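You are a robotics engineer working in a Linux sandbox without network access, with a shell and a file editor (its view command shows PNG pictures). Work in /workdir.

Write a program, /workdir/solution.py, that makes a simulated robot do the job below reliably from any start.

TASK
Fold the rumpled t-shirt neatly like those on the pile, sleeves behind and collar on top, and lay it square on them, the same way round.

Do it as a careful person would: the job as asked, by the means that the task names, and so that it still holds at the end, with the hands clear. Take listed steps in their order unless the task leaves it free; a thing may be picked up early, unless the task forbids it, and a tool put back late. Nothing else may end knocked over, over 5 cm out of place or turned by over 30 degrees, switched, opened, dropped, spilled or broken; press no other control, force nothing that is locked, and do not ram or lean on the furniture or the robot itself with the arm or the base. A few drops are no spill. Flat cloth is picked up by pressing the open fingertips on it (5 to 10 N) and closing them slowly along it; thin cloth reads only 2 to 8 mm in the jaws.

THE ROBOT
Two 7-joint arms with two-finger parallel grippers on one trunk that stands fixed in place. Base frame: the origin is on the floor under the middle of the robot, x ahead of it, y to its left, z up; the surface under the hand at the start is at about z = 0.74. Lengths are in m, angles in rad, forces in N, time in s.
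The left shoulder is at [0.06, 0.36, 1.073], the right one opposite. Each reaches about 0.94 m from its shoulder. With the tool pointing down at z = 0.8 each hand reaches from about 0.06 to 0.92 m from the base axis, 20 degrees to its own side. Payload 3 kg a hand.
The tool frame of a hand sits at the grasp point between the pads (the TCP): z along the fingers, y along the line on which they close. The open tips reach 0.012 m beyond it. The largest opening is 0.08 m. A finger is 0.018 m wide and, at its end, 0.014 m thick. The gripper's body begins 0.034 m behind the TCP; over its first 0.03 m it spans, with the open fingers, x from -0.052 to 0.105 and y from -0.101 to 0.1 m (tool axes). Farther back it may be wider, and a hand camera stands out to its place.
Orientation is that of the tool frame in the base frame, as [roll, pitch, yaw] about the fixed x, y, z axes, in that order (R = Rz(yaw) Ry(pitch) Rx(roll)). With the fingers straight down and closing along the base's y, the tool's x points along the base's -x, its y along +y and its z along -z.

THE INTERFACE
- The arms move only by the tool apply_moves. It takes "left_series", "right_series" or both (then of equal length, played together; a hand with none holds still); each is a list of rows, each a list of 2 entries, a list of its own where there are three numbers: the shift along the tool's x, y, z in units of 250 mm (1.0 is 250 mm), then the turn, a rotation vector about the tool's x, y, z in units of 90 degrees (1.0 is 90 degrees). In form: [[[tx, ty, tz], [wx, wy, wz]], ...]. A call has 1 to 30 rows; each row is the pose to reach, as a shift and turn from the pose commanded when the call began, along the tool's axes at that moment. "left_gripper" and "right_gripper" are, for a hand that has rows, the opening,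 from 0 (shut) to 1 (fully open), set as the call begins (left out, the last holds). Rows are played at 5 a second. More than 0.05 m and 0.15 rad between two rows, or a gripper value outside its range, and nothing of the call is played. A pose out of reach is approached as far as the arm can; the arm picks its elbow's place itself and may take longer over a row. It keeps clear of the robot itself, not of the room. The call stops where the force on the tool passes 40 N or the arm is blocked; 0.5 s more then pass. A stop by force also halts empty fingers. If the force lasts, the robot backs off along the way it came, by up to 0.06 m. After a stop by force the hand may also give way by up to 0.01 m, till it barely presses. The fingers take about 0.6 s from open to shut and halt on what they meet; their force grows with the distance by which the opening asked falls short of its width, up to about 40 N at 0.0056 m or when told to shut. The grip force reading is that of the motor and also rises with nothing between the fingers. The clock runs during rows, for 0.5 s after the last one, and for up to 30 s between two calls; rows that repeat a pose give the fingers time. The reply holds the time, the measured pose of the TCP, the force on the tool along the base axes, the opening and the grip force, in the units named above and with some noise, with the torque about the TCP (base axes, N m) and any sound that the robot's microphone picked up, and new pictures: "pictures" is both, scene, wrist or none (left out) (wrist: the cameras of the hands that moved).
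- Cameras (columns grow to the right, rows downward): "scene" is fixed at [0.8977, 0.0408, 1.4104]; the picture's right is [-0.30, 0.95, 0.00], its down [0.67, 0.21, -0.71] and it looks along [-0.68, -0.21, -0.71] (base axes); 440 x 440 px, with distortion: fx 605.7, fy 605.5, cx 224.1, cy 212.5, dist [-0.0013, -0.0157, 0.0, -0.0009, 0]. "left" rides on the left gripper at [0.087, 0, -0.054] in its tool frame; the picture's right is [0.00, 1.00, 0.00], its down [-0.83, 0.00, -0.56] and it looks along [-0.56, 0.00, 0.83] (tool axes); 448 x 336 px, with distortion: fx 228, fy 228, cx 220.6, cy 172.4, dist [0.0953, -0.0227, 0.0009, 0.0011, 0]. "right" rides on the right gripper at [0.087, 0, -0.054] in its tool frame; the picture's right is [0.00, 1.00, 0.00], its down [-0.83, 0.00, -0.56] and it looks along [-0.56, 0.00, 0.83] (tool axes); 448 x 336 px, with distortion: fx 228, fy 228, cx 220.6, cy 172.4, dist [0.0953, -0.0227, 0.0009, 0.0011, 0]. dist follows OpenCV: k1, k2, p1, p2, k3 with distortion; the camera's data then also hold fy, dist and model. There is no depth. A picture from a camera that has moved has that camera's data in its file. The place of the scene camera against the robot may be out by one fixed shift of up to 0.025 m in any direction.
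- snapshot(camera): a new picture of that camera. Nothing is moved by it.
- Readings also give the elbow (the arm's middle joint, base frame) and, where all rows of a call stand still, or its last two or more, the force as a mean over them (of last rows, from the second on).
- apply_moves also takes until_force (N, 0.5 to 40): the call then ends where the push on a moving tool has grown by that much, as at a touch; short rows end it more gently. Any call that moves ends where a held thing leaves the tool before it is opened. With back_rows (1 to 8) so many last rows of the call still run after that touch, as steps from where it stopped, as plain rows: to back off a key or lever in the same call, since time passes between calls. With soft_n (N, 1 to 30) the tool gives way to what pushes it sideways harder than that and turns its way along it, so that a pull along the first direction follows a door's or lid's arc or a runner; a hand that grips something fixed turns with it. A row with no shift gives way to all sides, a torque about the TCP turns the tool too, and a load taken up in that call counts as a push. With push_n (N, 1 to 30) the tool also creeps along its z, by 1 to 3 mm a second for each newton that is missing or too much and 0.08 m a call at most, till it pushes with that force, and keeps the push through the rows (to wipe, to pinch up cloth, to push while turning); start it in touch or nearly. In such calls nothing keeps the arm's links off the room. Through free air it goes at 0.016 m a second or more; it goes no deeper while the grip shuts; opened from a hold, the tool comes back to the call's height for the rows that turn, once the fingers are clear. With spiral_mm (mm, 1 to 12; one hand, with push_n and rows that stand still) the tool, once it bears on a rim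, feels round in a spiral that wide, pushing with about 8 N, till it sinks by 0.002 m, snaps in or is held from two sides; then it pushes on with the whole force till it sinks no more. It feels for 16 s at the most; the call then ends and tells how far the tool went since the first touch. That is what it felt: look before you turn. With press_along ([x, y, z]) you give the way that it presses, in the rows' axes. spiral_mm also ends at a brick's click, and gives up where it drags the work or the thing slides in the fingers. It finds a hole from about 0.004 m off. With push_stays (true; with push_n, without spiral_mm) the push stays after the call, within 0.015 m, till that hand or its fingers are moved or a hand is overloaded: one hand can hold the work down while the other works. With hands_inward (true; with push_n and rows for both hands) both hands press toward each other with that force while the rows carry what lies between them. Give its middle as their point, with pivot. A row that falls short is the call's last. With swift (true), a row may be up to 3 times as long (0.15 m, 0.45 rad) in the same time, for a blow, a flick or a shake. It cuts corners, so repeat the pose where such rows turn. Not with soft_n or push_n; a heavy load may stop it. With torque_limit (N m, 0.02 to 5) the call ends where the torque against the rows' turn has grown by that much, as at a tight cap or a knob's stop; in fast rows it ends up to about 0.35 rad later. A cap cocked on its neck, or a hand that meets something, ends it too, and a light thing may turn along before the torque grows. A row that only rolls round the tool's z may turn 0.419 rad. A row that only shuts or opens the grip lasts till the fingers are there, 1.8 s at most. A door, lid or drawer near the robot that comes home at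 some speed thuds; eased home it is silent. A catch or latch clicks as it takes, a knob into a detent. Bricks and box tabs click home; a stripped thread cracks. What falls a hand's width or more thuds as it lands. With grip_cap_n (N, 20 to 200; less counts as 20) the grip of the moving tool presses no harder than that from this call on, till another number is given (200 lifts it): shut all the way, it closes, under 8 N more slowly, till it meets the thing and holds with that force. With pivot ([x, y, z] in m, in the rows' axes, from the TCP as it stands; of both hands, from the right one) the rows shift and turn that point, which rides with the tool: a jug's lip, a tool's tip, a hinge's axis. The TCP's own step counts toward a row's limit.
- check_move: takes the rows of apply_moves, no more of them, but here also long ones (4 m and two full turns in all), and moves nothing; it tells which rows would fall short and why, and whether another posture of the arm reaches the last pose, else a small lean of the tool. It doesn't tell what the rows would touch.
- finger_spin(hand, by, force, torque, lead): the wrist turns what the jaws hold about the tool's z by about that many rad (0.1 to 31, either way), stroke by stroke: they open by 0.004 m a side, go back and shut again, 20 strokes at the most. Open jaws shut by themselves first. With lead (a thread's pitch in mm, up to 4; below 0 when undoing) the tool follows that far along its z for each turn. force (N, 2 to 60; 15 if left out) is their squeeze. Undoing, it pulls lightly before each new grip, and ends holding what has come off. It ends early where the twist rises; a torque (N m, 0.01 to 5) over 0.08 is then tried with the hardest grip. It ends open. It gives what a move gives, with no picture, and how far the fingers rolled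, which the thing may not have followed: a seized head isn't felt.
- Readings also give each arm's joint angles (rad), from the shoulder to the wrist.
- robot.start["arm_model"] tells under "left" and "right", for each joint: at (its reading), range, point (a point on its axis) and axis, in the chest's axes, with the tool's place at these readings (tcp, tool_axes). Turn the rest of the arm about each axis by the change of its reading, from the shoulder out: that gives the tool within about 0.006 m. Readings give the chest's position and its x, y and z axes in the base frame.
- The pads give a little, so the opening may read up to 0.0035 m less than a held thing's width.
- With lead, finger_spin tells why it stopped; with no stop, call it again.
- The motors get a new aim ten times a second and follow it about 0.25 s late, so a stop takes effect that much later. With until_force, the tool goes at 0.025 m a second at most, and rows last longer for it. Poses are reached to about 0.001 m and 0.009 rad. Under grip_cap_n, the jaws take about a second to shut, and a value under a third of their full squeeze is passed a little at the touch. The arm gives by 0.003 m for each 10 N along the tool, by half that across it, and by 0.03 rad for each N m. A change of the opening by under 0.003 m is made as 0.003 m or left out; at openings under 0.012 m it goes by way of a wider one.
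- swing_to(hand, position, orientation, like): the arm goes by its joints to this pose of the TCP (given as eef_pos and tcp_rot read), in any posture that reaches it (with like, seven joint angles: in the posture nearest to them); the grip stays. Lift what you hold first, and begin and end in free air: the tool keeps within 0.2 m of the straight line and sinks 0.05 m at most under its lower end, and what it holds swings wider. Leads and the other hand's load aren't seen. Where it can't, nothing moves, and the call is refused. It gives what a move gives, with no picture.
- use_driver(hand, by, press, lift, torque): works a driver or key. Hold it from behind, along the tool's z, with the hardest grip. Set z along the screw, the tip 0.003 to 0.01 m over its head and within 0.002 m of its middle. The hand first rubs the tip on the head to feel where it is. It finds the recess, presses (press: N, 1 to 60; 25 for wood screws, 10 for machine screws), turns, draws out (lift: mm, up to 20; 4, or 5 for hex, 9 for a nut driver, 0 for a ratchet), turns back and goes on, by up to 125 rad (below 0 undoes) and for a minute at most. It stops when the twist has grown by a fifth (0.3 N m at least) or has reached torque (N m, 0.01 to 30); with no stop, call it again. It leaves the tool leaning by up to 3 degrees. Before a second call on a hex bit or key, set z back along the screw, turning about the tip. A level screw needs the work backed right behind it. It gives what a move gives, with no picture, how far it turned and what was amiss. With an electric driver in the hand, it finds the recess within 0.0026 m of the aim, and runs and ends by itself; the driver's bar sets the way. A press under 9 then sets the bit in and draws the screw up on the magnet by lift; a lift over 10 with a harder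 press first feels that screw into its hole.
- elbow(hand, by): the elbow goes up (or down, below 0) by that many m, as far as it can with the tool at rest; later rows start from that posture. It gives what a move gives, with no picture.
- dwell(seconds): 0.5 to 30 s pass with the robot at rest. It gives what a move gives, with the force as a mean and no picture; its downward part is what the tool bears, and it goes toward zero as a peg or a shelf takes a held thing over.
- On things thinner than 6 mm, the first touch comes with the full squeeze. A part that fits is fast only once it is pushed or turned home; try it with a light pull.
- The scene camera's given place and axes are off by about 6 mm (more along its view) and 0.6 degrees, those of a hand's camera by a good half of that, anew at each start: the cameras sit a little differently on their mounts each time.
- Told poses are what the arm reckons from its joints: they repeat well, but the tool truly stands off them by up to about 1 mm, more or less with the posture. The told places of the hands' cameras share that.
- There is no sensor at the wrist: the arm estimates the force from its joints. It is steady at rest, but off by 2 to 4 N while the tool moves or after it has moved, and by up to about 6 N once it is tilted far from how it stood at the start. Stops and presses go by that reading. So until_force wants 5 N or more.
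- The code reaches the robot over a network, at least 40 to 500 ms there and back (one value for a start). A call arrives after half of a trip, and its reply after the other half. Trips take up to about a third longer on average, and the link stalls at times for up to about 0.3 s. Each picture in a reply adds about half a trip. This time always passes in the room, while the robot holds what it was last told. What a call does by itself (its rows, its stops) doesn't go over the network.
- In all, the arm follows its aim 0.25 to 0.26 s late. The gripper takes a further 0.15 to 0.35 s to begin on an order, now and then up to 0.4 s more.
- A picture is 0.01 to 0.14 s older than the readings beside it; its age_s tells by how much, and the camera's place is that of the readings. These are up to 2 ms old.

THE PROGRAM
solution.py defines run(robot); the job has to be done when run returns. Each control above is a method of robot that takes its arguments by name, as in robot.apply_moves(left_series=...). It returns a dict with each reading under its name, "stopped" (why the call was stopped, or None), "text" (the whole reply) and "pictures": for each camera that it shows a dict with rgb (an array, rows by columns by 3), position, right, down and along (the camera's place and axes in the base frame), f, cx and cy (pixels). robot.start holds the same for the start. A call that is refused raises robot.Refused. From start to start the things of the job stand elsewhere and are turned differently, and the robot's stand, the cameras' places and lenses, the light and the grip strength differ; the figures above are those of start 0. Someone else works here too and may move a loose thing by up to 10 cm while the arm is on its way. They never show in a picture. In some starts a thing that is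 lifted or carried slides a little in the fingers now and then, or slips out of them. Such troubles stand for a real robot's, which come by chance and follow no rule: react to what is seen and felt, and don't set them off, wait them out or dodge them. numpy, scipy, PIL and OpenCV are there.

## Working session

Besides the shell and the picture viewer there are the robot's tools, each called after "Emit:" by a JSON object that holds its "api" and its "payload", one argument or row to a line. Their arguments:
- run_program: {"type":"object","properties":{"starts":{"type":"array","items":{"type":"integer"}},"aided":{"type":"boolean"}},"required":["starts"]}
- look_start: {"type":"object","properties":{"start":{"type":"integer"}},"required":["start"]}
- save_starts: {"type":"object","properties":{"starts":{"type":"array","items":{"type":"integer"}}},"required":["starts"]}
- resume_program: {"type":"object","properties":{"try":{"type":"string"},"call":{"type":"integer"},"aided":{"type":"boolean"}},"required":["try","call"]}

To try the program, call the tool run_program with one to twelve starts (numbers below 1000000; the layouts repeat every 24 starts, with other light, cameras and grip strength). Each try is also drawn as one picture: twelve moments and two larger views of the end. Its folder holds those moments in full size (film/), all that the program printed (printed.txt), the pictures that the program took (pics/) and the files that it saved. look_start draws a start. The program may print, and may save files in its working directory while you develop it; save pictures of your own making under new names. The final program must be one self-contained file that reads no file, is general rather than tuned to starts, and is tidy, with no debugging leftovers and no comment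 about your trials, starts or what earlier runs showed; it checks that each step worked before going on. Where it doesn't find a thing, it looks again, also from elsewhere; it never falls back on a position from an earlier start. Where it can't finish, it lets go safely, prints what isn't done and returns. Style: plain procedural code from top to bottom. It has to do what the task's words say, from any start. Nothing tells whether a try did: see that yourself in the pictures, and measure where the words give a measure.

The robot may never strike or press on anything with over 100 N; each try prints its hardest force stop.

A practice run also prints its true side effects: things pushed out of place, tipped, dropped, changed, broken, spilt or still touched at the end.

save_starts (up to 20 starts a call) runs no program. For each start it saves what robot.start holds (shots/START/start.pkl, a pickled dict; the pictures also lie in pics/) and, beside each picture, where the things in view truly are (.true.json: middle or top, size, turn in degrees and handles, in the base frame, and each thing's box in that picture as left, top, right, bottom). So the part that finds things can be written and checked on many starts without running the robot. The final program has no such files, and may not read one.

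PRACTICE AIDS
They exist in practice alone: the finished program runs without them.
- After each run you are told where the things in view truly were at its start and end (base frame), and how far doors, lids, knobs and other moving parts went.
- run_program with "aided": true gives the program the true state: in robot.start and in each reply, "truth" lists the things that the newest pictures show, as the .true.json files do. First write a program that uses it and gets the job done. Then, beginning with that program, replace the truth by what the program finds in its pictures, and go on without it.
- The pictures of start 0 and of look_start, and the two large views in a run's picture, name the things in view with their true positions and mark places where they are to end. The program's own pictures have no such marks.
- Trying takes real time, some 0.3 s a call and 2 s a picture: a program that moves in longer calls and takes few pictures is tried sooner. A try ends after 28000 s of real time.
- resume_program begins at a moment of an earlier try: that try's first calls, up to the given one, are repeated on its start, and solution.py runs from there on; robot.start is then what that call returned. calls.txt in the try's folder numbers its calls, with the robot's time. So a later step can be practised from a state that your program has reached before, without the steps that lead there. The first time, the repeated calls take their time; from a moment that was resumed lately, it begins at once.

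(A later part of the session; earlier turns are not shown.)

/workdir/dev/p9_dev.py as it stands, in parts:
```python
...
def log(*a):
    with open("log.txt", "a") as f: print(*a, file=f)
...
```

View /workdir/tmp/m.png

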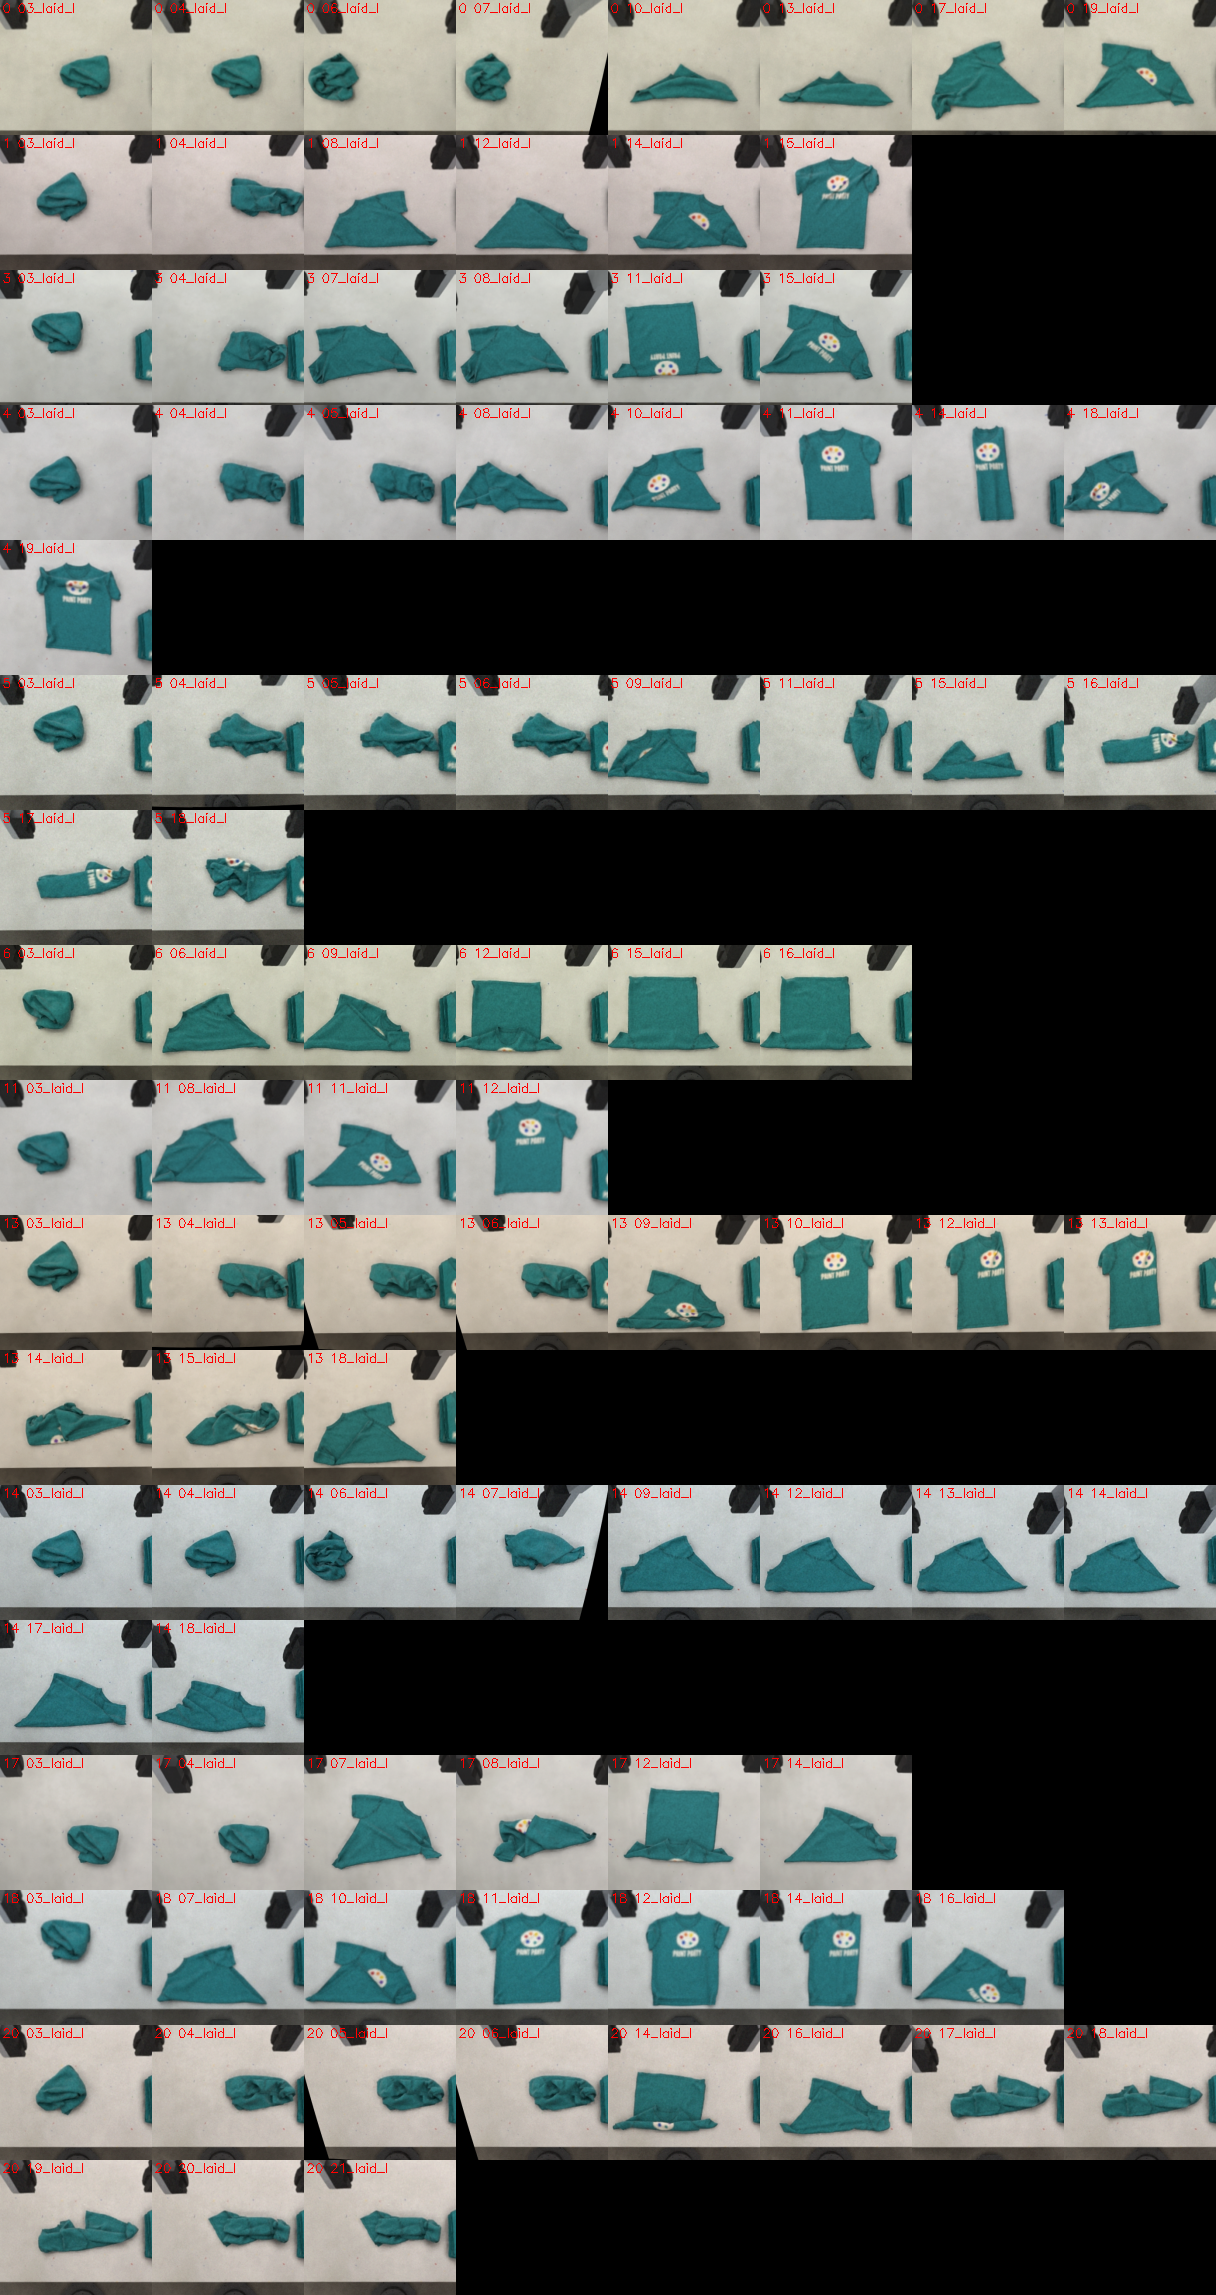

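```bash
cd /workdir && for s in 1 3 5 6 11 13 14 17 18; do grep -h 'SHORT\|REFUS' runs/020_start$s/log.txt | sed "s/^/$s /"; done | sed 's/(the readings are from after the stop)//; s/; the commanded pose is now the measured one//; s/the force on the tool passed its limit//; s/F\[[^]]*\] w=[0-9.]* g=[0-9.]*//g; s/ t=[0-9./]*//; s/ want .* :: / :: /; s/\([0-9]\.[0-9][0-9]\)[0-9]/\1/g; s/, /,/g' | cut -c1-330
```

```text
1 #21 draw_out<untangle | r [0.61,0.14,0.94] [65,1,-1]  j[0.7,0.8,-0.0,1.3,0.0,1.1,-0.4] | l [0.49,0.04,1.21] [-5,0,18]  j[0.3,0.1,0.3,1.5,0.1,1.8,0.5] SHORT None :: [[0.26,0.10,0.30,1.53,0.14,1.76,0.49],[0.74,0.75,-0.00,1.27,0.00,1.08,-0.4]]
1 #23 travel<set_down | l [0.49,0.04,1.22] [-5,0,18]  j[0.3,0.1,0.3,1.5,0.1,1.8,0.5] SHORT None :: [[0.26,0.10,0.30,1.52,0.14,1.77,0.49],[0.74,0.75,-0.00,1.27,0.00,1.08,-0.4]]
3 #18 draw_out<untangle | r [0.61,0.2,0.93] [75,7,-3]  j[0.8,0.9,-0.0,1.2,0.1,1.0,-0.6] | l [0.46,0.05,1.21] [-4,0,18]  j[2.0,0.3,-1.6,1.6,0.4,1.8,0.3] SHORT stopped in row 6 (left hand): the arm was blocked (arm near the other arm) :: [[2.01,0.29,-1.63,1.63,0.41,1.81,0.31],[0.79,0.85,-0.03,1.15,0.09,1.01,-0.57]]
3 #20 travel<set_down | l [0.45,0.07,1.21] [-7,0,17]  j[2.2,0.4,-1.9,1.7,0.4,1.8,0.2] SHORT None :: [[2.19,0.38,-1.88,1.74,0.44,1.80,0.16],[0.79,0.85,-0.03,1.15,0.09,1.01,-0.57]]
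3 REFUSED right [6.000e-01 9.000e-02 9.500e-01 1.627e+02 0.000e+00 0.000e+00] it found no way there; nothing moved
3 #54 swing<pinch | r [0.58,0.04,0.96] [151,0,0]  j[-0.1,0.7,1.0,1.7,-0.6,1.1,-1.6] SHORT None :: [[0.24,0.01,0.21,1.63,0.15,1.80,0.47],[-0.14,0.68,0.98,1.70,-0.63,1.11,-1.60]]
3 #79 pinch<untangle | l [0.52,0.28,0.75] [-95,0,0]  j[0.1,0.5,0.0,2.4,-0.0,0.2,-1.5] SHORT stopped in row 1 (left hand):  at 40 N  :: [[0.14,0.47,0.00,2.44,-0.02,0.22,-1.47],[0.46,0.37,-0.04,2.41,0.04,0.36,-0.84]]
5 #5 press<height_at | r [0.38,-0.03,0.75] [0,0,0]  j[0.6,0.5,0.1,2.5,-0.2,0.2,0.9] SHORT stopped in row 6 (right hand):  at 40 N  :: [[0.08,-0.84,-0.21,2.60,-0.16,1.37,-0.81],[0.64,0.45,0.09,2.48,-0.20,0.20,0.93]]
5 #20 draw_out<untangle | r [0.62,0.23,0.96] [49,15,-14]  j[0.2,1.2,1.2,1.1,-1.3,1.1,0.4] | l [0.45,0.12,1.20] [-7,0,17]  j[0.2,-0.2,0.3,1.8,0.2,1.7,0.3] SHORT stopped in row 7 (left hand): the arm was blocked (arm near the other arm) :: [[0.16,-0.15,0.28,1.84,0.16,1.71,0.32],[0.17,1.23,1.22,1.12,-1.27,1.09,0.40]]
5 REFUSED right [6.800e-01 4.000e-02 9.500e-01 1.626e+02 0.000e+00 0.000e+00] it found no way there; nothing moved
5 #30 swing<pinch | r [0.53,-0.17,1.03] [109,-1,0]  j[-1.1,1.1,1.8,2.1,-1.0,1.5,-0.8] SHORT None :: [[0.39,0.35,0.29,1.20,0.12,1.87,0.70],[-1.07,1.08,1.79,2.14,-1.04,1.49,-0.80]]
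5 #73 pinch<untangle | l [0.47,0.28,0.75] [-75,0,0]  j[0.1,0.4,0.0,2.6,-0.0,0.1,-1.1] SHORT stopped in row 1 (left hand):  at 40 N  :: [[0.14,0.40,0.01,2.61,-0.01,0.12,-1.13],[0.50,0.50,-0.04,2.16,0.04,0.47,-0.79]]
5 #120 draw_out<untangle | r [0.43,0.33,0.94] [121,12,6]  j[0.9,0.9,0.3,1.1,-0.0,1.0,-1.1] | l [0.48,0.18,1.21] [-3,0,18]  j[-0.0,-0.1,0.3,1.8,0.1,1.8,0.3] SHORT None :: [[-0.02,-0.13,0.34,1.79,0.14,1.77,0.26],[0.85,0.87,0.29,1.14,-0.03,1.01,-1.06]]
5 #122 travel<set_down | l [0.47,0.18,1.21] [-3,0,18]  j[-0.0,-0.1,0.3,1.8,0.1,1.8,0.3] SHORT None :: [[-0.02,-0.13,0.34,1.80,0.14,1.77,0.26],[0.85,0.87,0.29,1.14,-0.03,1.01,-1.07]]
5 #135 draw_out<untangle | r [0.54,0.22,0.93] [78,2,-1]  j[1.6,1.3,-1.4,1.2,1.3,1.5,-0.9] | l [0.46,0.05,1.21] [-3,0,19]  j[-0.5,0.1,1.1,1.6,0.1,1.8,0.6] SHORT stopped in row 7 (left hand): the arm was blocked (arm near the other arm) :: [[-0.53,0.05,1.14,1.63,0.13,1.75,0.56],[1.56,1.30,-1.36,1.16,1.26,1.45,-0.91]]
5 #137 travel<set_down | l [0.45,0.11,1.20] [-9,0,16]  j[-0.6,-0.3,0.9,1.8,0.3,1.7,0.2] SHORT None :: [[-0.56,-0.25,0.93,1.84,0.30,1.72,0.17],[1.56,1.30,-1.36,1.16,1.26,1.45,-0.91]]
6 #47 pinch<untangle | l [0.41,-0.00,0.75] [-107,0,0]  j[0.8,0.5,0.0,2.3,-0.0,0.3,-1.0] SHORT stopped in row 1 (left hand):  at 40 N  :: [[0.77,0.53,0.01,2.31,-0.03,0.29,-1.04],[0.29,-0.88,-0.36,2.58,-0.28,1.42,-0.68]]
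6 #103 pinch<untangle | l [0.70,0.43,0.75] [45,0,0]  j[-0.1,0.8,-0.0,1.8,0.0,0.6,0.7] SHORT stopped in row 1 (left hand):  at 40 N  :: [[-0.10,0.78,-0.01,1.78,0.01,0.56,0.66],[0.19,-0.86,-0.29,2.59,-0.22,1.4,-0.74]]
6 #131 pinch<untangle | l [0.72,0.40,0.75] [38,0,0]  j[-0.1,0.8,-0.0,1.7,0.0,0.6,0.6] SHORT stopped in row 1 (left hand):  at 40 N  :: [[-0.06,0.82,-0.00,1.71,0.01,0.60,0.58],[0.20,-0.84,-0.30,2.58,-0.23,1.38,-0.75]]
6 #134 pinch<untangle | l [0.71,0.40,0.75] [38,0,0]  j[-0.1,0.8,-0.0,1.7,0.0,0.6,0.6] SHORT stopped in row 1 (left hand):  at 40 N  :: [[-0.06,0.81,-0.01,1.72,0.01,0.59,0.58],[0.20,-0.84,-0.30,2.58,-0.23,1.38,-0.75]]
11 #64 pinch<untangle | l [0.41,0.01,0.75] [-118,0,0]  j[0.4,0.5,0.2,2.3,-0.4,0.3,-1.0] SHORT stopped in row 1 (left hand):  at 40 N  :: [[0.44,0.53,0.25,2.34,-0.44,0.29,-0.97],[0.22,-0.84,-0.32,2.58,-0.24,1.39,-0.73]]
11 #68 pinch<untangle | l [0.41,0.01,0.75] [-118,0,0]  j[0.4,0.5,0.3,2.3,-0.4,0.3,-1.0] SHORT stopped in row 1 (left hand):  at 40 N  :: [[0.43,0.53,0.25,2.34,-0.44,0.30,-0.96],[0.22,-0.84,-0.32,2.58,-0.24,1.39,-0.73]]
11 REFUSED left [  0.56   0.23   0.95 -88.79 -12.38  -0.26] it found no way there; nothing moved
13 #22 draw_out<untangle | r [0.64,0.21,0.96] [68,17,-9]  j[0.7,0.8,0.1,1.2,0.1,0.8,-0.5] | l [0.48,0.06,1.21] [-6,0,18]  j[0.2,0.0,0.4,1.6,0.1,1.7,0.4] SHORT None :: [[0.17,0.04,0.37,1.62,0.14,1.73,0.45],[0.68,0.82,0.09,1.20,0.06,0.79,-0.47]]
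13 #24 travel<set_down | l [0.48,0.06,1.21] [-5,0,18]  j[0.2,0.0,0.4,1.6,0.1,1.7,0.4] SHORT None :: [[0.17,0.04,0.37,1.62,0.14,1.73,0.45],[0.68,0.82,0.09,1.20,0.06,0.79,-0.47]]
13 REFUSED right [  0.65  -0.15   0.95 -71.39   0.     0.  ] it found no way there; nothing moved
13 #33 swing<pinch | r [0.56,-0.22,1.00] [-38,0,0]  j[0.1,0.0,0.2,2.2,-0.0,0.9,0.9] SHORT None :: [[0.34,0.56,0.57,0.95,-0.04,1.85,0.85],[0.05,0.00,0.19,2.23,-0.00,0.90,0.92]]
13 #88 pinch<untangle | r [0.42,0.03,1.03] [132,1,3]  j[0.8,0.0,0.1,2.2,0.1,1.0,-1.5] SHORT stopped (right hand): the arm was blocked :: [[0.78,0.32,-0.36,1.23,0.27,1.92,0.47],[0.76,0.01,0.05,2.15,0.06,0.99,-1.53]]
13 REFUSED right [  0.4    0.15   0.95 148.5    0.     0.  ] it found no way there; nothing moved
13 #97 draw_out<untangle | r [0.44,0.15,0.98] [132,4,-3]  j[0.8,0.3,0.2,1.9,-0.1,0.8,-1.3] | l [0.49,0.15,1.19] [-12,0,15]  j[-0.7,-0.2,1.0,1.8,0.2,1.7,0.1] SHORT None :: [[-0.67,-0.17,0.98,1.81,0.22,1.68,0.06],[0.77,0.32,0.16,1.88,-0.07,0.84,-1.32]]
13 #99 travel<set_down | l [0.49,0.15,1.19] [-12,0,15]  j[-0.7,-0.2,1.0,1.8,0.2,1.7,0.1] SHORT None :: [[-0.67,-0.17,0.98,1.81,0.22,1.68,0.06],[0.77,0.32,0.16,1.88,-0.07,0.84,-1.32]]
13 #110 draw_out<untangle | r [0.51,0.21,0.95] [142,2,-2]  j[0.9,0.6,0.0,1.5,-0.0,1.0,-1.6] | l [0.52,0.09,1.21] [-5,0,17]  j[-0.1,0.1,0.6,1.5,0.1,1.8,0.4] SHORT None :: [[-0.09,0.12,0.61,1.54,0.07,1.75,0.43],[0.90,0.63,0.0,1.45,-0.00,0.99,-1.57]]
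13 #112 travel<set_down | l [0.52,0.09,1.21] [-5,0,17]  j[-0.1,0.1,0.6,1.5,0.1,1.8,0.4] SHORT None :: [[-0.09,0.12,0.61,1.54,0.07,1.75,0.43],[0.90,0.64,0.0,1.45,-0.00,0.99,-1.57]]
14 REFUSED right [ 0.56  0.18  0.95 64.18  0.    0.  ] it found no way there; nothing moved
14 #15 swing<pinch | r [0.45,-0.14,1.05] [54,0,0]  j[0.3,-0.3,0.2,2.4,0.1,1.0,-0.5] SHORT None :: [[0.22,0.16,0.46,1.46,0.15,1.79,0.70],[0.25,-0.27,0.24,2.41,0.07,0.99,-0.48]]
14 #35 draw_out<untangle | r [0.63,0.21,0.96] [161,0,-26]  j[1.2,0.9,-0.6,1.2,0.1,0.8,-2.0] | l [0.45,0.14,1.20] [-10,0,16]  j[0.5,-0.2,-0.1,1.9,0.1,1.7,0.3] SHORT None :: [[0.51,-0.17,-0.06,1.89,0.10,1.67,0.28],[1.21,0.90,-0.57,1.23,0.12,0.79,-1.98]]
14 #94 pinch<untangle | l [0.41,-0.15,0.75] [-100,0,0]  j[0.9,0.7,0.0,1.9,-0.1,0.5,-0.7] SHORT stopped in row 1 (left hand):  at 40 N  :: [[0.93,0.74,0.03,1.87,-0.05,0.52,-0.73],[-0.04,-0.84,-0.10,2.61,-0.08,1.35,-0.88]]
14 #95 through<pinch | l [0.41,-0.15,0.75] [-100,0,0]  j[0.9,0.7,0.0,1.9,-0.1,0.5,-0.7] SHORT stopped in row 1 (left hand):  at 40 N  :: [[0.93,0.74,0.03,1.87,-0.05,0.52,-0.73],[-0.04,-0.84,-0.10,2.61,-0.08,1.35,-0.88]]
14 #103 pinch<untangle | l [0.41,-0.15,0.75] [-105,0,0]  j[0.9,0.7,0.0,1.9,-0.0,0.5,-0.8] SHORT stopped in row 1 (left hand):  at 40 N  :: [[0.94,0.74,0.02,1.87,-0.02,0.52,-0.85],[-0.04,-0.84,-0.10,2.61,-0.08,1.35,-0.88]]
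14 #107 pinch<untangle | l [0.41,-0.15,0.75] [-105,0,0]  j[0.9,0.7,0.0,1.9,-0.0,0.5,-0.8] SHORT stopped in row 1 (left hand):  at 40 N  :: [[0.93,0.74,0.03,1.87,-0.04,0.53,-0.84],[-0.04,-0.84,-0.10,2.61,-0.08,1.35,-0.88]]
14 #131 pinch<untangle | l [0.48,0.22,0.75] [-82,0,0]  j[0.3,0.4,-0.0,2.5,0.0,0.2,-1.1] SHORT stopped in row 1 (left hand):  at 40 N  :: [[0.32,0.44,-0.01,2.52,0.02,0.17,-1.14],[0.30,0.43,-0.01,2.29,0.01,0.41,-0.95]]
14 #133 press<pinch | l [0.48,0.22,0.75] [-82,0,0]  j[0.3,0.4,-0.0,2.5,0.0,0.2,-1.1] SHORT stopped in row 6 (left hand):  at 40 N  :: [[0.31,0.44,-0.00,2.52,0.01,0.17,-1.14],[0.30,0.43,-0.01,2.29,0.01,0.41,-0.95]]
14 #135 pinch<untangle | l [0.48,0.22,0.75] [-82,0,0]  j[0.3,0.4,-0.0,2.5,0.0,0.2,-1.1] SHORT stopped in row 1 (left hand):  at 40 N  :: [[0.31,0.44,-0.00,2.52,0.01,0.17,-1.13],[0.30,0.43,-0.01,2.29,0.01,0.41,-0.95]]
14 #146 draw_out<untangle | r [0.43,0.22,0.98] [82,2,-2]  j[1.0,0.5,0.0,1.6,-0.0,1.0,-0.4] | l [0.46,0.13,1.20] [-9,0,16]  j[0.2,-0.2,0.2,1.9,0.2,1.7,0.3] SHORT None :: [[0.19,-0.15,0.24,1.85,0.15,1.68,0.27],[1.00,0.50,0.00,1.59,-0.01,1.00,-0.41]]
14 #148 travel<set_down | l [0.46,0.13,1.20] [-9,0,16]  j[0.2,-0.2,0.2,1.9,0.2,1.7,0.3] SHORT None :: [[0.19,-0.15,0.24,1.85,0.15,1.68,0.27],[1.00,0.50,0.00,1.59,-0.01,1.0,-0.41]]
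14 REFUSED left [  0.36   0.42   1.14 -45.     0.     0.  ] it found no way there; nothing moved
14 #149 swing<travel | l [0.46,0.13,1.20] [-9,0,16]  j[0.2,-0.2,0.2,1.9,0.2,1.7,0.3] SHORT None :: [[0.19,-0.15,0.24,1.85,0.15,1.68,0.27],[1.00,0.50,0.00,1.59,-0.01,1.0,-0.41]]
14 #151 travel<look | r [0.42,0.22,0.98] [82,2,-2]  j[1.0,0.5,0.0,1.6,-0.0,1.0,-0.4] | l [0.46,0.13,1.20] [-9,0,16]  j[0.2,-0.2,0.2,1.9,0.2,1.7,0.3] SHORT stopped in row 2 (left hand): the arm was blocked (arm near the other arm) :: [[0.19,-0.15,0.24,1.85,0.15,1.68,0.27],[1.00,0.50,0.00,1.6,-0.01,0.99,-0.40]]
17 REFUSED right [5.20e-01 2.00e-02 9.50e-01 7.03e+01 0.00e+00 0.00e+00] it found no way there; nothing moved
17 #16 swing<pinch | r [0.46,-0.14,1.02] [61,0,0]  j[0.3,-0.2,0.2,2.4,0.1,0.9,-0.6] SHORT None :: [[0.34,0.15,0.32,1.46,0.16,1.80,0.68],[0.26,-0.21,0.22,2.44,0.06,0.91,-0.61]]
17 #54 draw_out<untangle | r [0.40,0.17,0.99] [103,0,0]  j[1.0,0.3,0.0,1.8,-0.0,1.0,-0.8] | l [0.45,0.10,1.20] [-11,0,15]  j[0.2,-0.1,0.3,1.8,0.2,1.7,0.3] SHORT None :: [[0.22,-0.14,0.26,1.85,0.16,1.66,0.28],[0.95,0.34,0.04,1.81,-0.01,0.98,-0.78]]
17 #56 travel<set_down | l [0.45,0.10,1.20] [-11,0,15]  j[0.2,-0.1,0.3,1.9,0.2,1.7,0.3] SHORT None :: [[0.22,-0.14,0.26,1.85,0.16,1.66,0.28],[0.95,0.34,0.04,1.81,-0.01,0.98,-0.78]]
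18 REFUSED right [ 8.300e-01 -9.000e-02  9.500e-01  1.777e+02 -6.000e-01 -1.290e+01] it found no way there; nothing moved
18 #113 travel<look | r [0.74,-0.15,0.93] [154,-1,-11]  j[-0.3,0.7,0.8,1.6,-0.7,0.9,-2.0] | l [0.47,-0.07,0.94] [-3,0,3]  j[0.7,0.3,0.1,2.0,0.0,0.9,0.7] SHORT None :: [[0.73,0.31,0.06,1.98,0.01,0.86,0.73],[-0.31,0.73,0.75,1.61,-0.71,0.89,-1.98]]
18 REFUSED right [ 0.46  0.06  0.95 -2.47  0.    0.  ] it found no way there; nothing moved
18 #118 swing<pinch | r [0.45,0.04,0.96] [0,0,0]  j[-0.0,0.3,0.9,2.1,-0.3,0.9,1.0] SHORT None :: [[0.42,0.88,-0.03,1.11,-0.09,0.86,-2.72],[-0.04,0.27,0.86,2.12,-0.28,0.85,0.99]]
18 #145 press<pinch | l [0.47,0.30,0.75] [-65,0,0]  j[0.1,0.4,0.0,2.6,-0.0,0.1,-1.0] SHORT stopped in row 4 (left hand):  at 40 N  :: [[0.11,0.41,0.00,2.59,-0.03,0.13,-0.97],[-0.08,-0.82,-0.08,2.60,-0.07,1.36,-0.91]]
```

```bash
cd /workdir && cat > dev/kin.py <<'E'
import pickle, numpy as np
from scipy.spatial.transform import Rotation as Rot
M=pickle.load(open('/workdir/shots/0/start.pkl','rb'))['arm_model']; CH=np.array([0,0,1.073])
def rod(a,t):
    K=np.array([[0,-a[2],a[1]],[a[2],0,-a[0]],[-a[1],a[0],0]]); return np.eye(3)+np.sin(t)*K+(1-np.cos(t))*K@K
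def fk(h,q):
    m=M[h]; R=np.eye(3); t=np.zeros(3); P=[];A=[]
    for i in range(7):
        a=np.array(m['axis'][i]); a/=np.linalg.norm(a); p=np.array(m['point'][i])
        P.append(R@p+t+CH); A.append(R@a)
        Ri=rod(a,q[i]-m['at'][i]); t=t+R@(p-Ri@p); R=R@Ri
    return np.array(P),np.array(A),R@np.array(m['tcp'])+t+CH,R@np.array(m['tool_axes']).T
def ik(h,p,R,q0=None):
    sd=1 if h=='left' else -1
    az=-sd*np.arctan2(p[1]-.36*sd,p[0]-.06)
    q=np.array([az,.3,0,2,0,.8,-.785]) if q0 is None else np.array(q0)
    if q0 is None:
        yaw=np.arctan2(-R[1,0],-R[0,0]); e=-sd*az-sd*np.pi/4; q[6]+=sd*((yaw-e+np.pi)%(2*np.pi)-np.pi)
    q[2]=0
    for _ in range(40):
        P,A,t,Rt=fk(h,q); e=np.r_[p-t,0.3*Rot.from_matrix(R@Rt.T).as_rotvec()]
        if np.linalg.norm(e)<1e-3: break
        J=np.vstack([np.cross(A,t-P).T,0.3*A.T]); J[:,2]=0
        d=J.T@np.linalg.solve(J@J.T+1e-4*np.eye(6),e); q+=d*min(1,.4/abs(d).max()); q[3]=max(q[3],.5)
    return q
def chain(h,q):
    P,A,t,R=fk(h,q); z=R[:,2]
    seg={'upper':(P[1],P[2]),'fore':(P[3],P[4]),'wrist':(P[4],t-.207*z),'flange':(t-.26*z,t-.1*z),
         'hand':(t-.06*z-.07*R[:,1],t-.06*z+.07*R[:,1]),'cam':(t-.06*z,t-.06*z+.08*R[:,0])}
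    return {k:a+(b-a)*np.linspace(0,1,12)[:,None] for k,(a,b) in seg.items()}
def gaps(ql,qr):
    L,R=chain('left',ql),chain('right',qr)
    return sorted((round(float(np.linalg.norm(a[:,None]-b[None],axis=2).min()),3),k,l) for k,a in L.items() for l,b in R.items())
if __name__=='__main__':
    import glob,re
    for f in sorted(glob.glob('/workdir/runs/0[12][089]_*/log.txt')):
        seen=set()
        for l in open(f):
            if 'SHORT' in l and ('40 N' not in l or 'other arm' in l) and '[[' in l:
                q=eval(l[l.rindex('[['):]); g=gaps(*q)
                if g[0] in seen or g[0][0]>.25: continue
                seen.add(g[0]); print(f.split('/')[-2][:3]+f.split('start')[1][:2],l.split()[0],l.split()[1][:14],'LIM' if max(abs(q[0][0]),abs(q[1][0]),abs(q[0][2]))>2.84 else '','HIT' if '40 N' in l else '',g[:2])
E
python3 dev/kin.py | tr -d "'(),[]"; grep -h -B2 -A4 '^#103 ' runs/020_start14/log.txt | cut -c1-150;  grep -h -B2 -A2 '^#47 ' runs/020_start6/log.txt | cut -c1-150
```

```text
0180/ #66 through<lay LIM  0.102 hand hand 0.11 cam hand
01811 #27 draw_out<untan   0.114 flange hand 0.121 wrist hand
01811 #30 draw_out<set_d   0.116 flange hand 0.122 wrist hand
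01811 #48 draw_out<untan   0.144 wrist hand 0.145 flange hand
01811 #51 draw_out<set_d   0.142 wrist hand 0.143 flange hand
01811 #69 draw_out<untan   0.125 flange hand 0.129 wrist hand
01811 #72 draw_out<set_d   0.13 flange hand 0.131 wrist hand
01811 #110 draw_out<untan   0.124 flange hand 0.129 wrist hand
01811 #132 draw_out<untan   0.143 wrist hand 0.144 flange hand
01813 #75 through<pinch  HIT 0.058 hand hand 0.111 hand cam
01813 #101 through<pinch   0.131 hand hand 0.135 cam hand
01814 #58 through<pinch   0.077 hand hand 0.125 cam hand
01814 #68 through<lay LIM  0.247 hand hand 0.269 hand cam
01818 #131 through<pinch LIM  0.109 hand hand 0.179 cam hand
01818 #137 through<pinch   0.153 fore flange 0.16 fore wrist
0183/ #68 through<pinch   0.087 hand hand 0.104 hand cam
0183/ #85 through<pinch   0.111 hand hand 0.117 hand cam
0185/ #58 through<pinch   0.117 hand hand 0.13 hand cam
0185/ #73 through<pinch   0.137 hand hand 0.145 cam hand
0185/ #123 draw_out<untan LIM  0.23 fore hand 0.232 hand hand
01911 #10 swing LIM  0.097 hand hand 0.13 cam hand
0200/ #18 swing<pinch   0.079 hand flange 0.087 hand wrist
0200/ #34 swing<pinch   0.08 hand flange 0.08 hand wrist
0201/ #21 draw_out<untan   0.109 hand fore 0.11 cam fore
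0201/ #23 travel<set_dow   0.11 hand fore 0.112 cam fore
02013 #22 draw_out<untan   0.108 hand flange 0.112 hand fore
02013 #33 swing<pinch   0.077 hand flange 0.1 hand wrist
02013 #88 pinch<untangle   0.061 cam flange 0.09 cam wrist
02013 #97 draw_out<untan   0.046 cam flange 0.076 hand flange
02013 #110 draw_out<untan   0.078 hand flange 0.119 hand wrist
02013 #112 travel<set_dow   0.079 hand flange 0.12 hand wrist
02014 #15 swing<pinch   0.08 hand flange 0.082 hand wrist
02014 #35 draw_out<untan   0.072 hand flange 0.105 cam flange
02014 #146 draw_out<untan   0.071 hand flange 0.086 cam flange
02014 #151 travel<look   0.073 hand flange 0.089 cam flange
02017 #16 swing<pinch   0.079 hand flange 0.093 hand wrist
02017 #54 draw_out<untan   0.06 cam flange 0.075 hand flange
02017 #56 travel<set_dow   0.058 cam flange 0.076 hand flange
02018 #113 travel<look   0.199 flange fore 0.199 wrist fore
02018 #118 swing<pinch   0.136 fore flange 0.136 fore wrist
02020 #22 draw_out<untan   0.102 hand flange 0.104 cam fore
02020 #24 travel<set_dow   0.1 hand flange 0.104 hand fore
02020 #33 swing<pinch   0.077 hand flange 0.095 hand wrist
02020 #134 draw_out<untan   0.114 hand flange 0.142 cam fore
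02020 #136 travel<set_dow   0.086 hand flange 0.111 cam flange
02020 #142 swing<pinch   0.078 hand flange 0.081 hand wrist
02020 #153 draw_out<untan   0.115 hand flange 0.143 hand wrist
02020 #155 travel<set_dow   0.088 hand flange 0.123 hand wrist
02020 #164 swing<pinch   0.141 hand flange 0.144 hand wrist
0203/ #18 draw_out<untan   0.118 hand fore 0.12 cam fore
0203/ #20 travel<set_dow   0.112 hand fore 0.121 cam fore
0203/ #54 swing<pinch   0.086 hand flange 0.106 cam flange
0204/ #19 draw_out<untan   0.119 hand flange 0.166 cam flange
0204/ #21 travel<set_dow   0.097 hand flange 0.124 cam flange
0205/ #20 draw_out<untan   0.103 hand flange 0.118 cam flange
0205/ #30 swing<pinch   0.079 hand flange 0.085 hand wrist
0205/ #120 draw_out<untan   0.093 hand flange 0.132 cam flange
0205/ #122 travel<set_dow   0.091 hand flange 0.131 cam flange
0205/ #135 draw_out<untan   0.136 hand flange 0.154 hand fore
0205/ #137 travel<set_dow   0.097 hand flange 0.125 hand wrist
#101 press<pinch t=245.9/2410 | l [0.413, -0.156, 0.752] [-105, 0, 0] F[-0.3, 0.7, 1.8] w=0.0449 g=0.1 j[0.9, 0.7, 0.0, 1.9, -0.0, 0.5, -0.9]
#102 press<pinch t=247.7/2412 | l [0.413, -0.156, 0.752] [-105, 0, 0] F[-2.4, 3.1, 7.8] w=0.0449 g=0.2 j[0.9, 0.7, 0.0, 1.9, -0.0, 0.5, -0.8]
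#103 pinch<untangle t=248.8/2418 | l [0.413, -0.156, 0.752] [-105, 0, 0] F[-0.9, 0.9, 1.5] w=0.0362 g=0.0 j[0.9, 0.7, 0.0, 1.9, -0.0, 0.5, -0.8] SHORT
#104 through<pinch t=250.2/2423 | l [0.412, -0.156, 0.771] [-105, 0, 0] F[0.2, -0.6, -0.6] w=0.045 g=0.1 j[0.9, 0.7, 0.0, 1.9, -0.0, 0.6, -0.8]
#105 press<pinch t=252.1/2425 | l [0.412, -0.156, 0.757] [-105, 0, 0] F[0.2, 1.5, 0.7] w=0.045 g=0.0 j[0.9, 0.7, 0.0, 1.9, -0.0, 0.5, -0.8]
#106 press<pinch t=253.9/2429 | l [0.413, -0.156, 0.752] [-105, 0, 0] F[-2.1, 2.9, 7.0] w=0.045 g=0.0 j[0.9, 0.7, 0.0, 1.9, -0.0, 0.5, -0.8]
#107 pinch<untangle t=255.1/2437 | l [0.413, -0.156, 0.752] [-105, 0, 0] F[-1.1, -0.5, -1.3] w=0.0244 g=3.9 j[0.9, 0.7, 0.0, 1.9, -0.0, 0.5, -0.8] SHO
#45 press<pinch t=122.2/915 | l [0.416, -0.004, 0.754] [-107, 0, 0] F[-0.5, 1.8, 0.1] w=0.045 g=0.1 j[0.8, 0.5, 0.0, 2.3, -0.0, 0.3, -1.0]
#46 press<pinch t=124.3/924 | l [0.416, -0.004, 0.752] [-107, 0, 0] F[0.1, 1.8, 7.6] w=0.045 g=0.1 j[0.8, 0.5, 0.0, 2.3, -0.0, 0.3, -1.1]
#47 pinch<untangle t=125.7/934 | l [0.416, -0.004, 0.752] [-107, 0, 0] F[0.9, 2.1, 0.4] w=0.0037 g=24.2 j[0.8, 0.5, 0.0, 2.3, -0.0, 0.3, -1.0] SHORT s
#48 draw_out<untangle t=132.7/1013 | l [0.557, 0.414, 0.863] [-70, 0, 0] F[-1.6, 0.2, -1.7] w=0.0037 g=23.8 j[0.3, 0.2, -0.4, 2.4, 0.2, 0.5, -1.5] | r
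#49 draw_out<untangle t=133.9/1027 | l [0.557, 0.469, 0.8] [-70, 0, 0] F[-0.1, 1.1, 0.4] w=0.0037 g=24.4 j[0.1, 0.4, -0.3, 2.3, 0.3, 0.4, -1.7] | r [0
```

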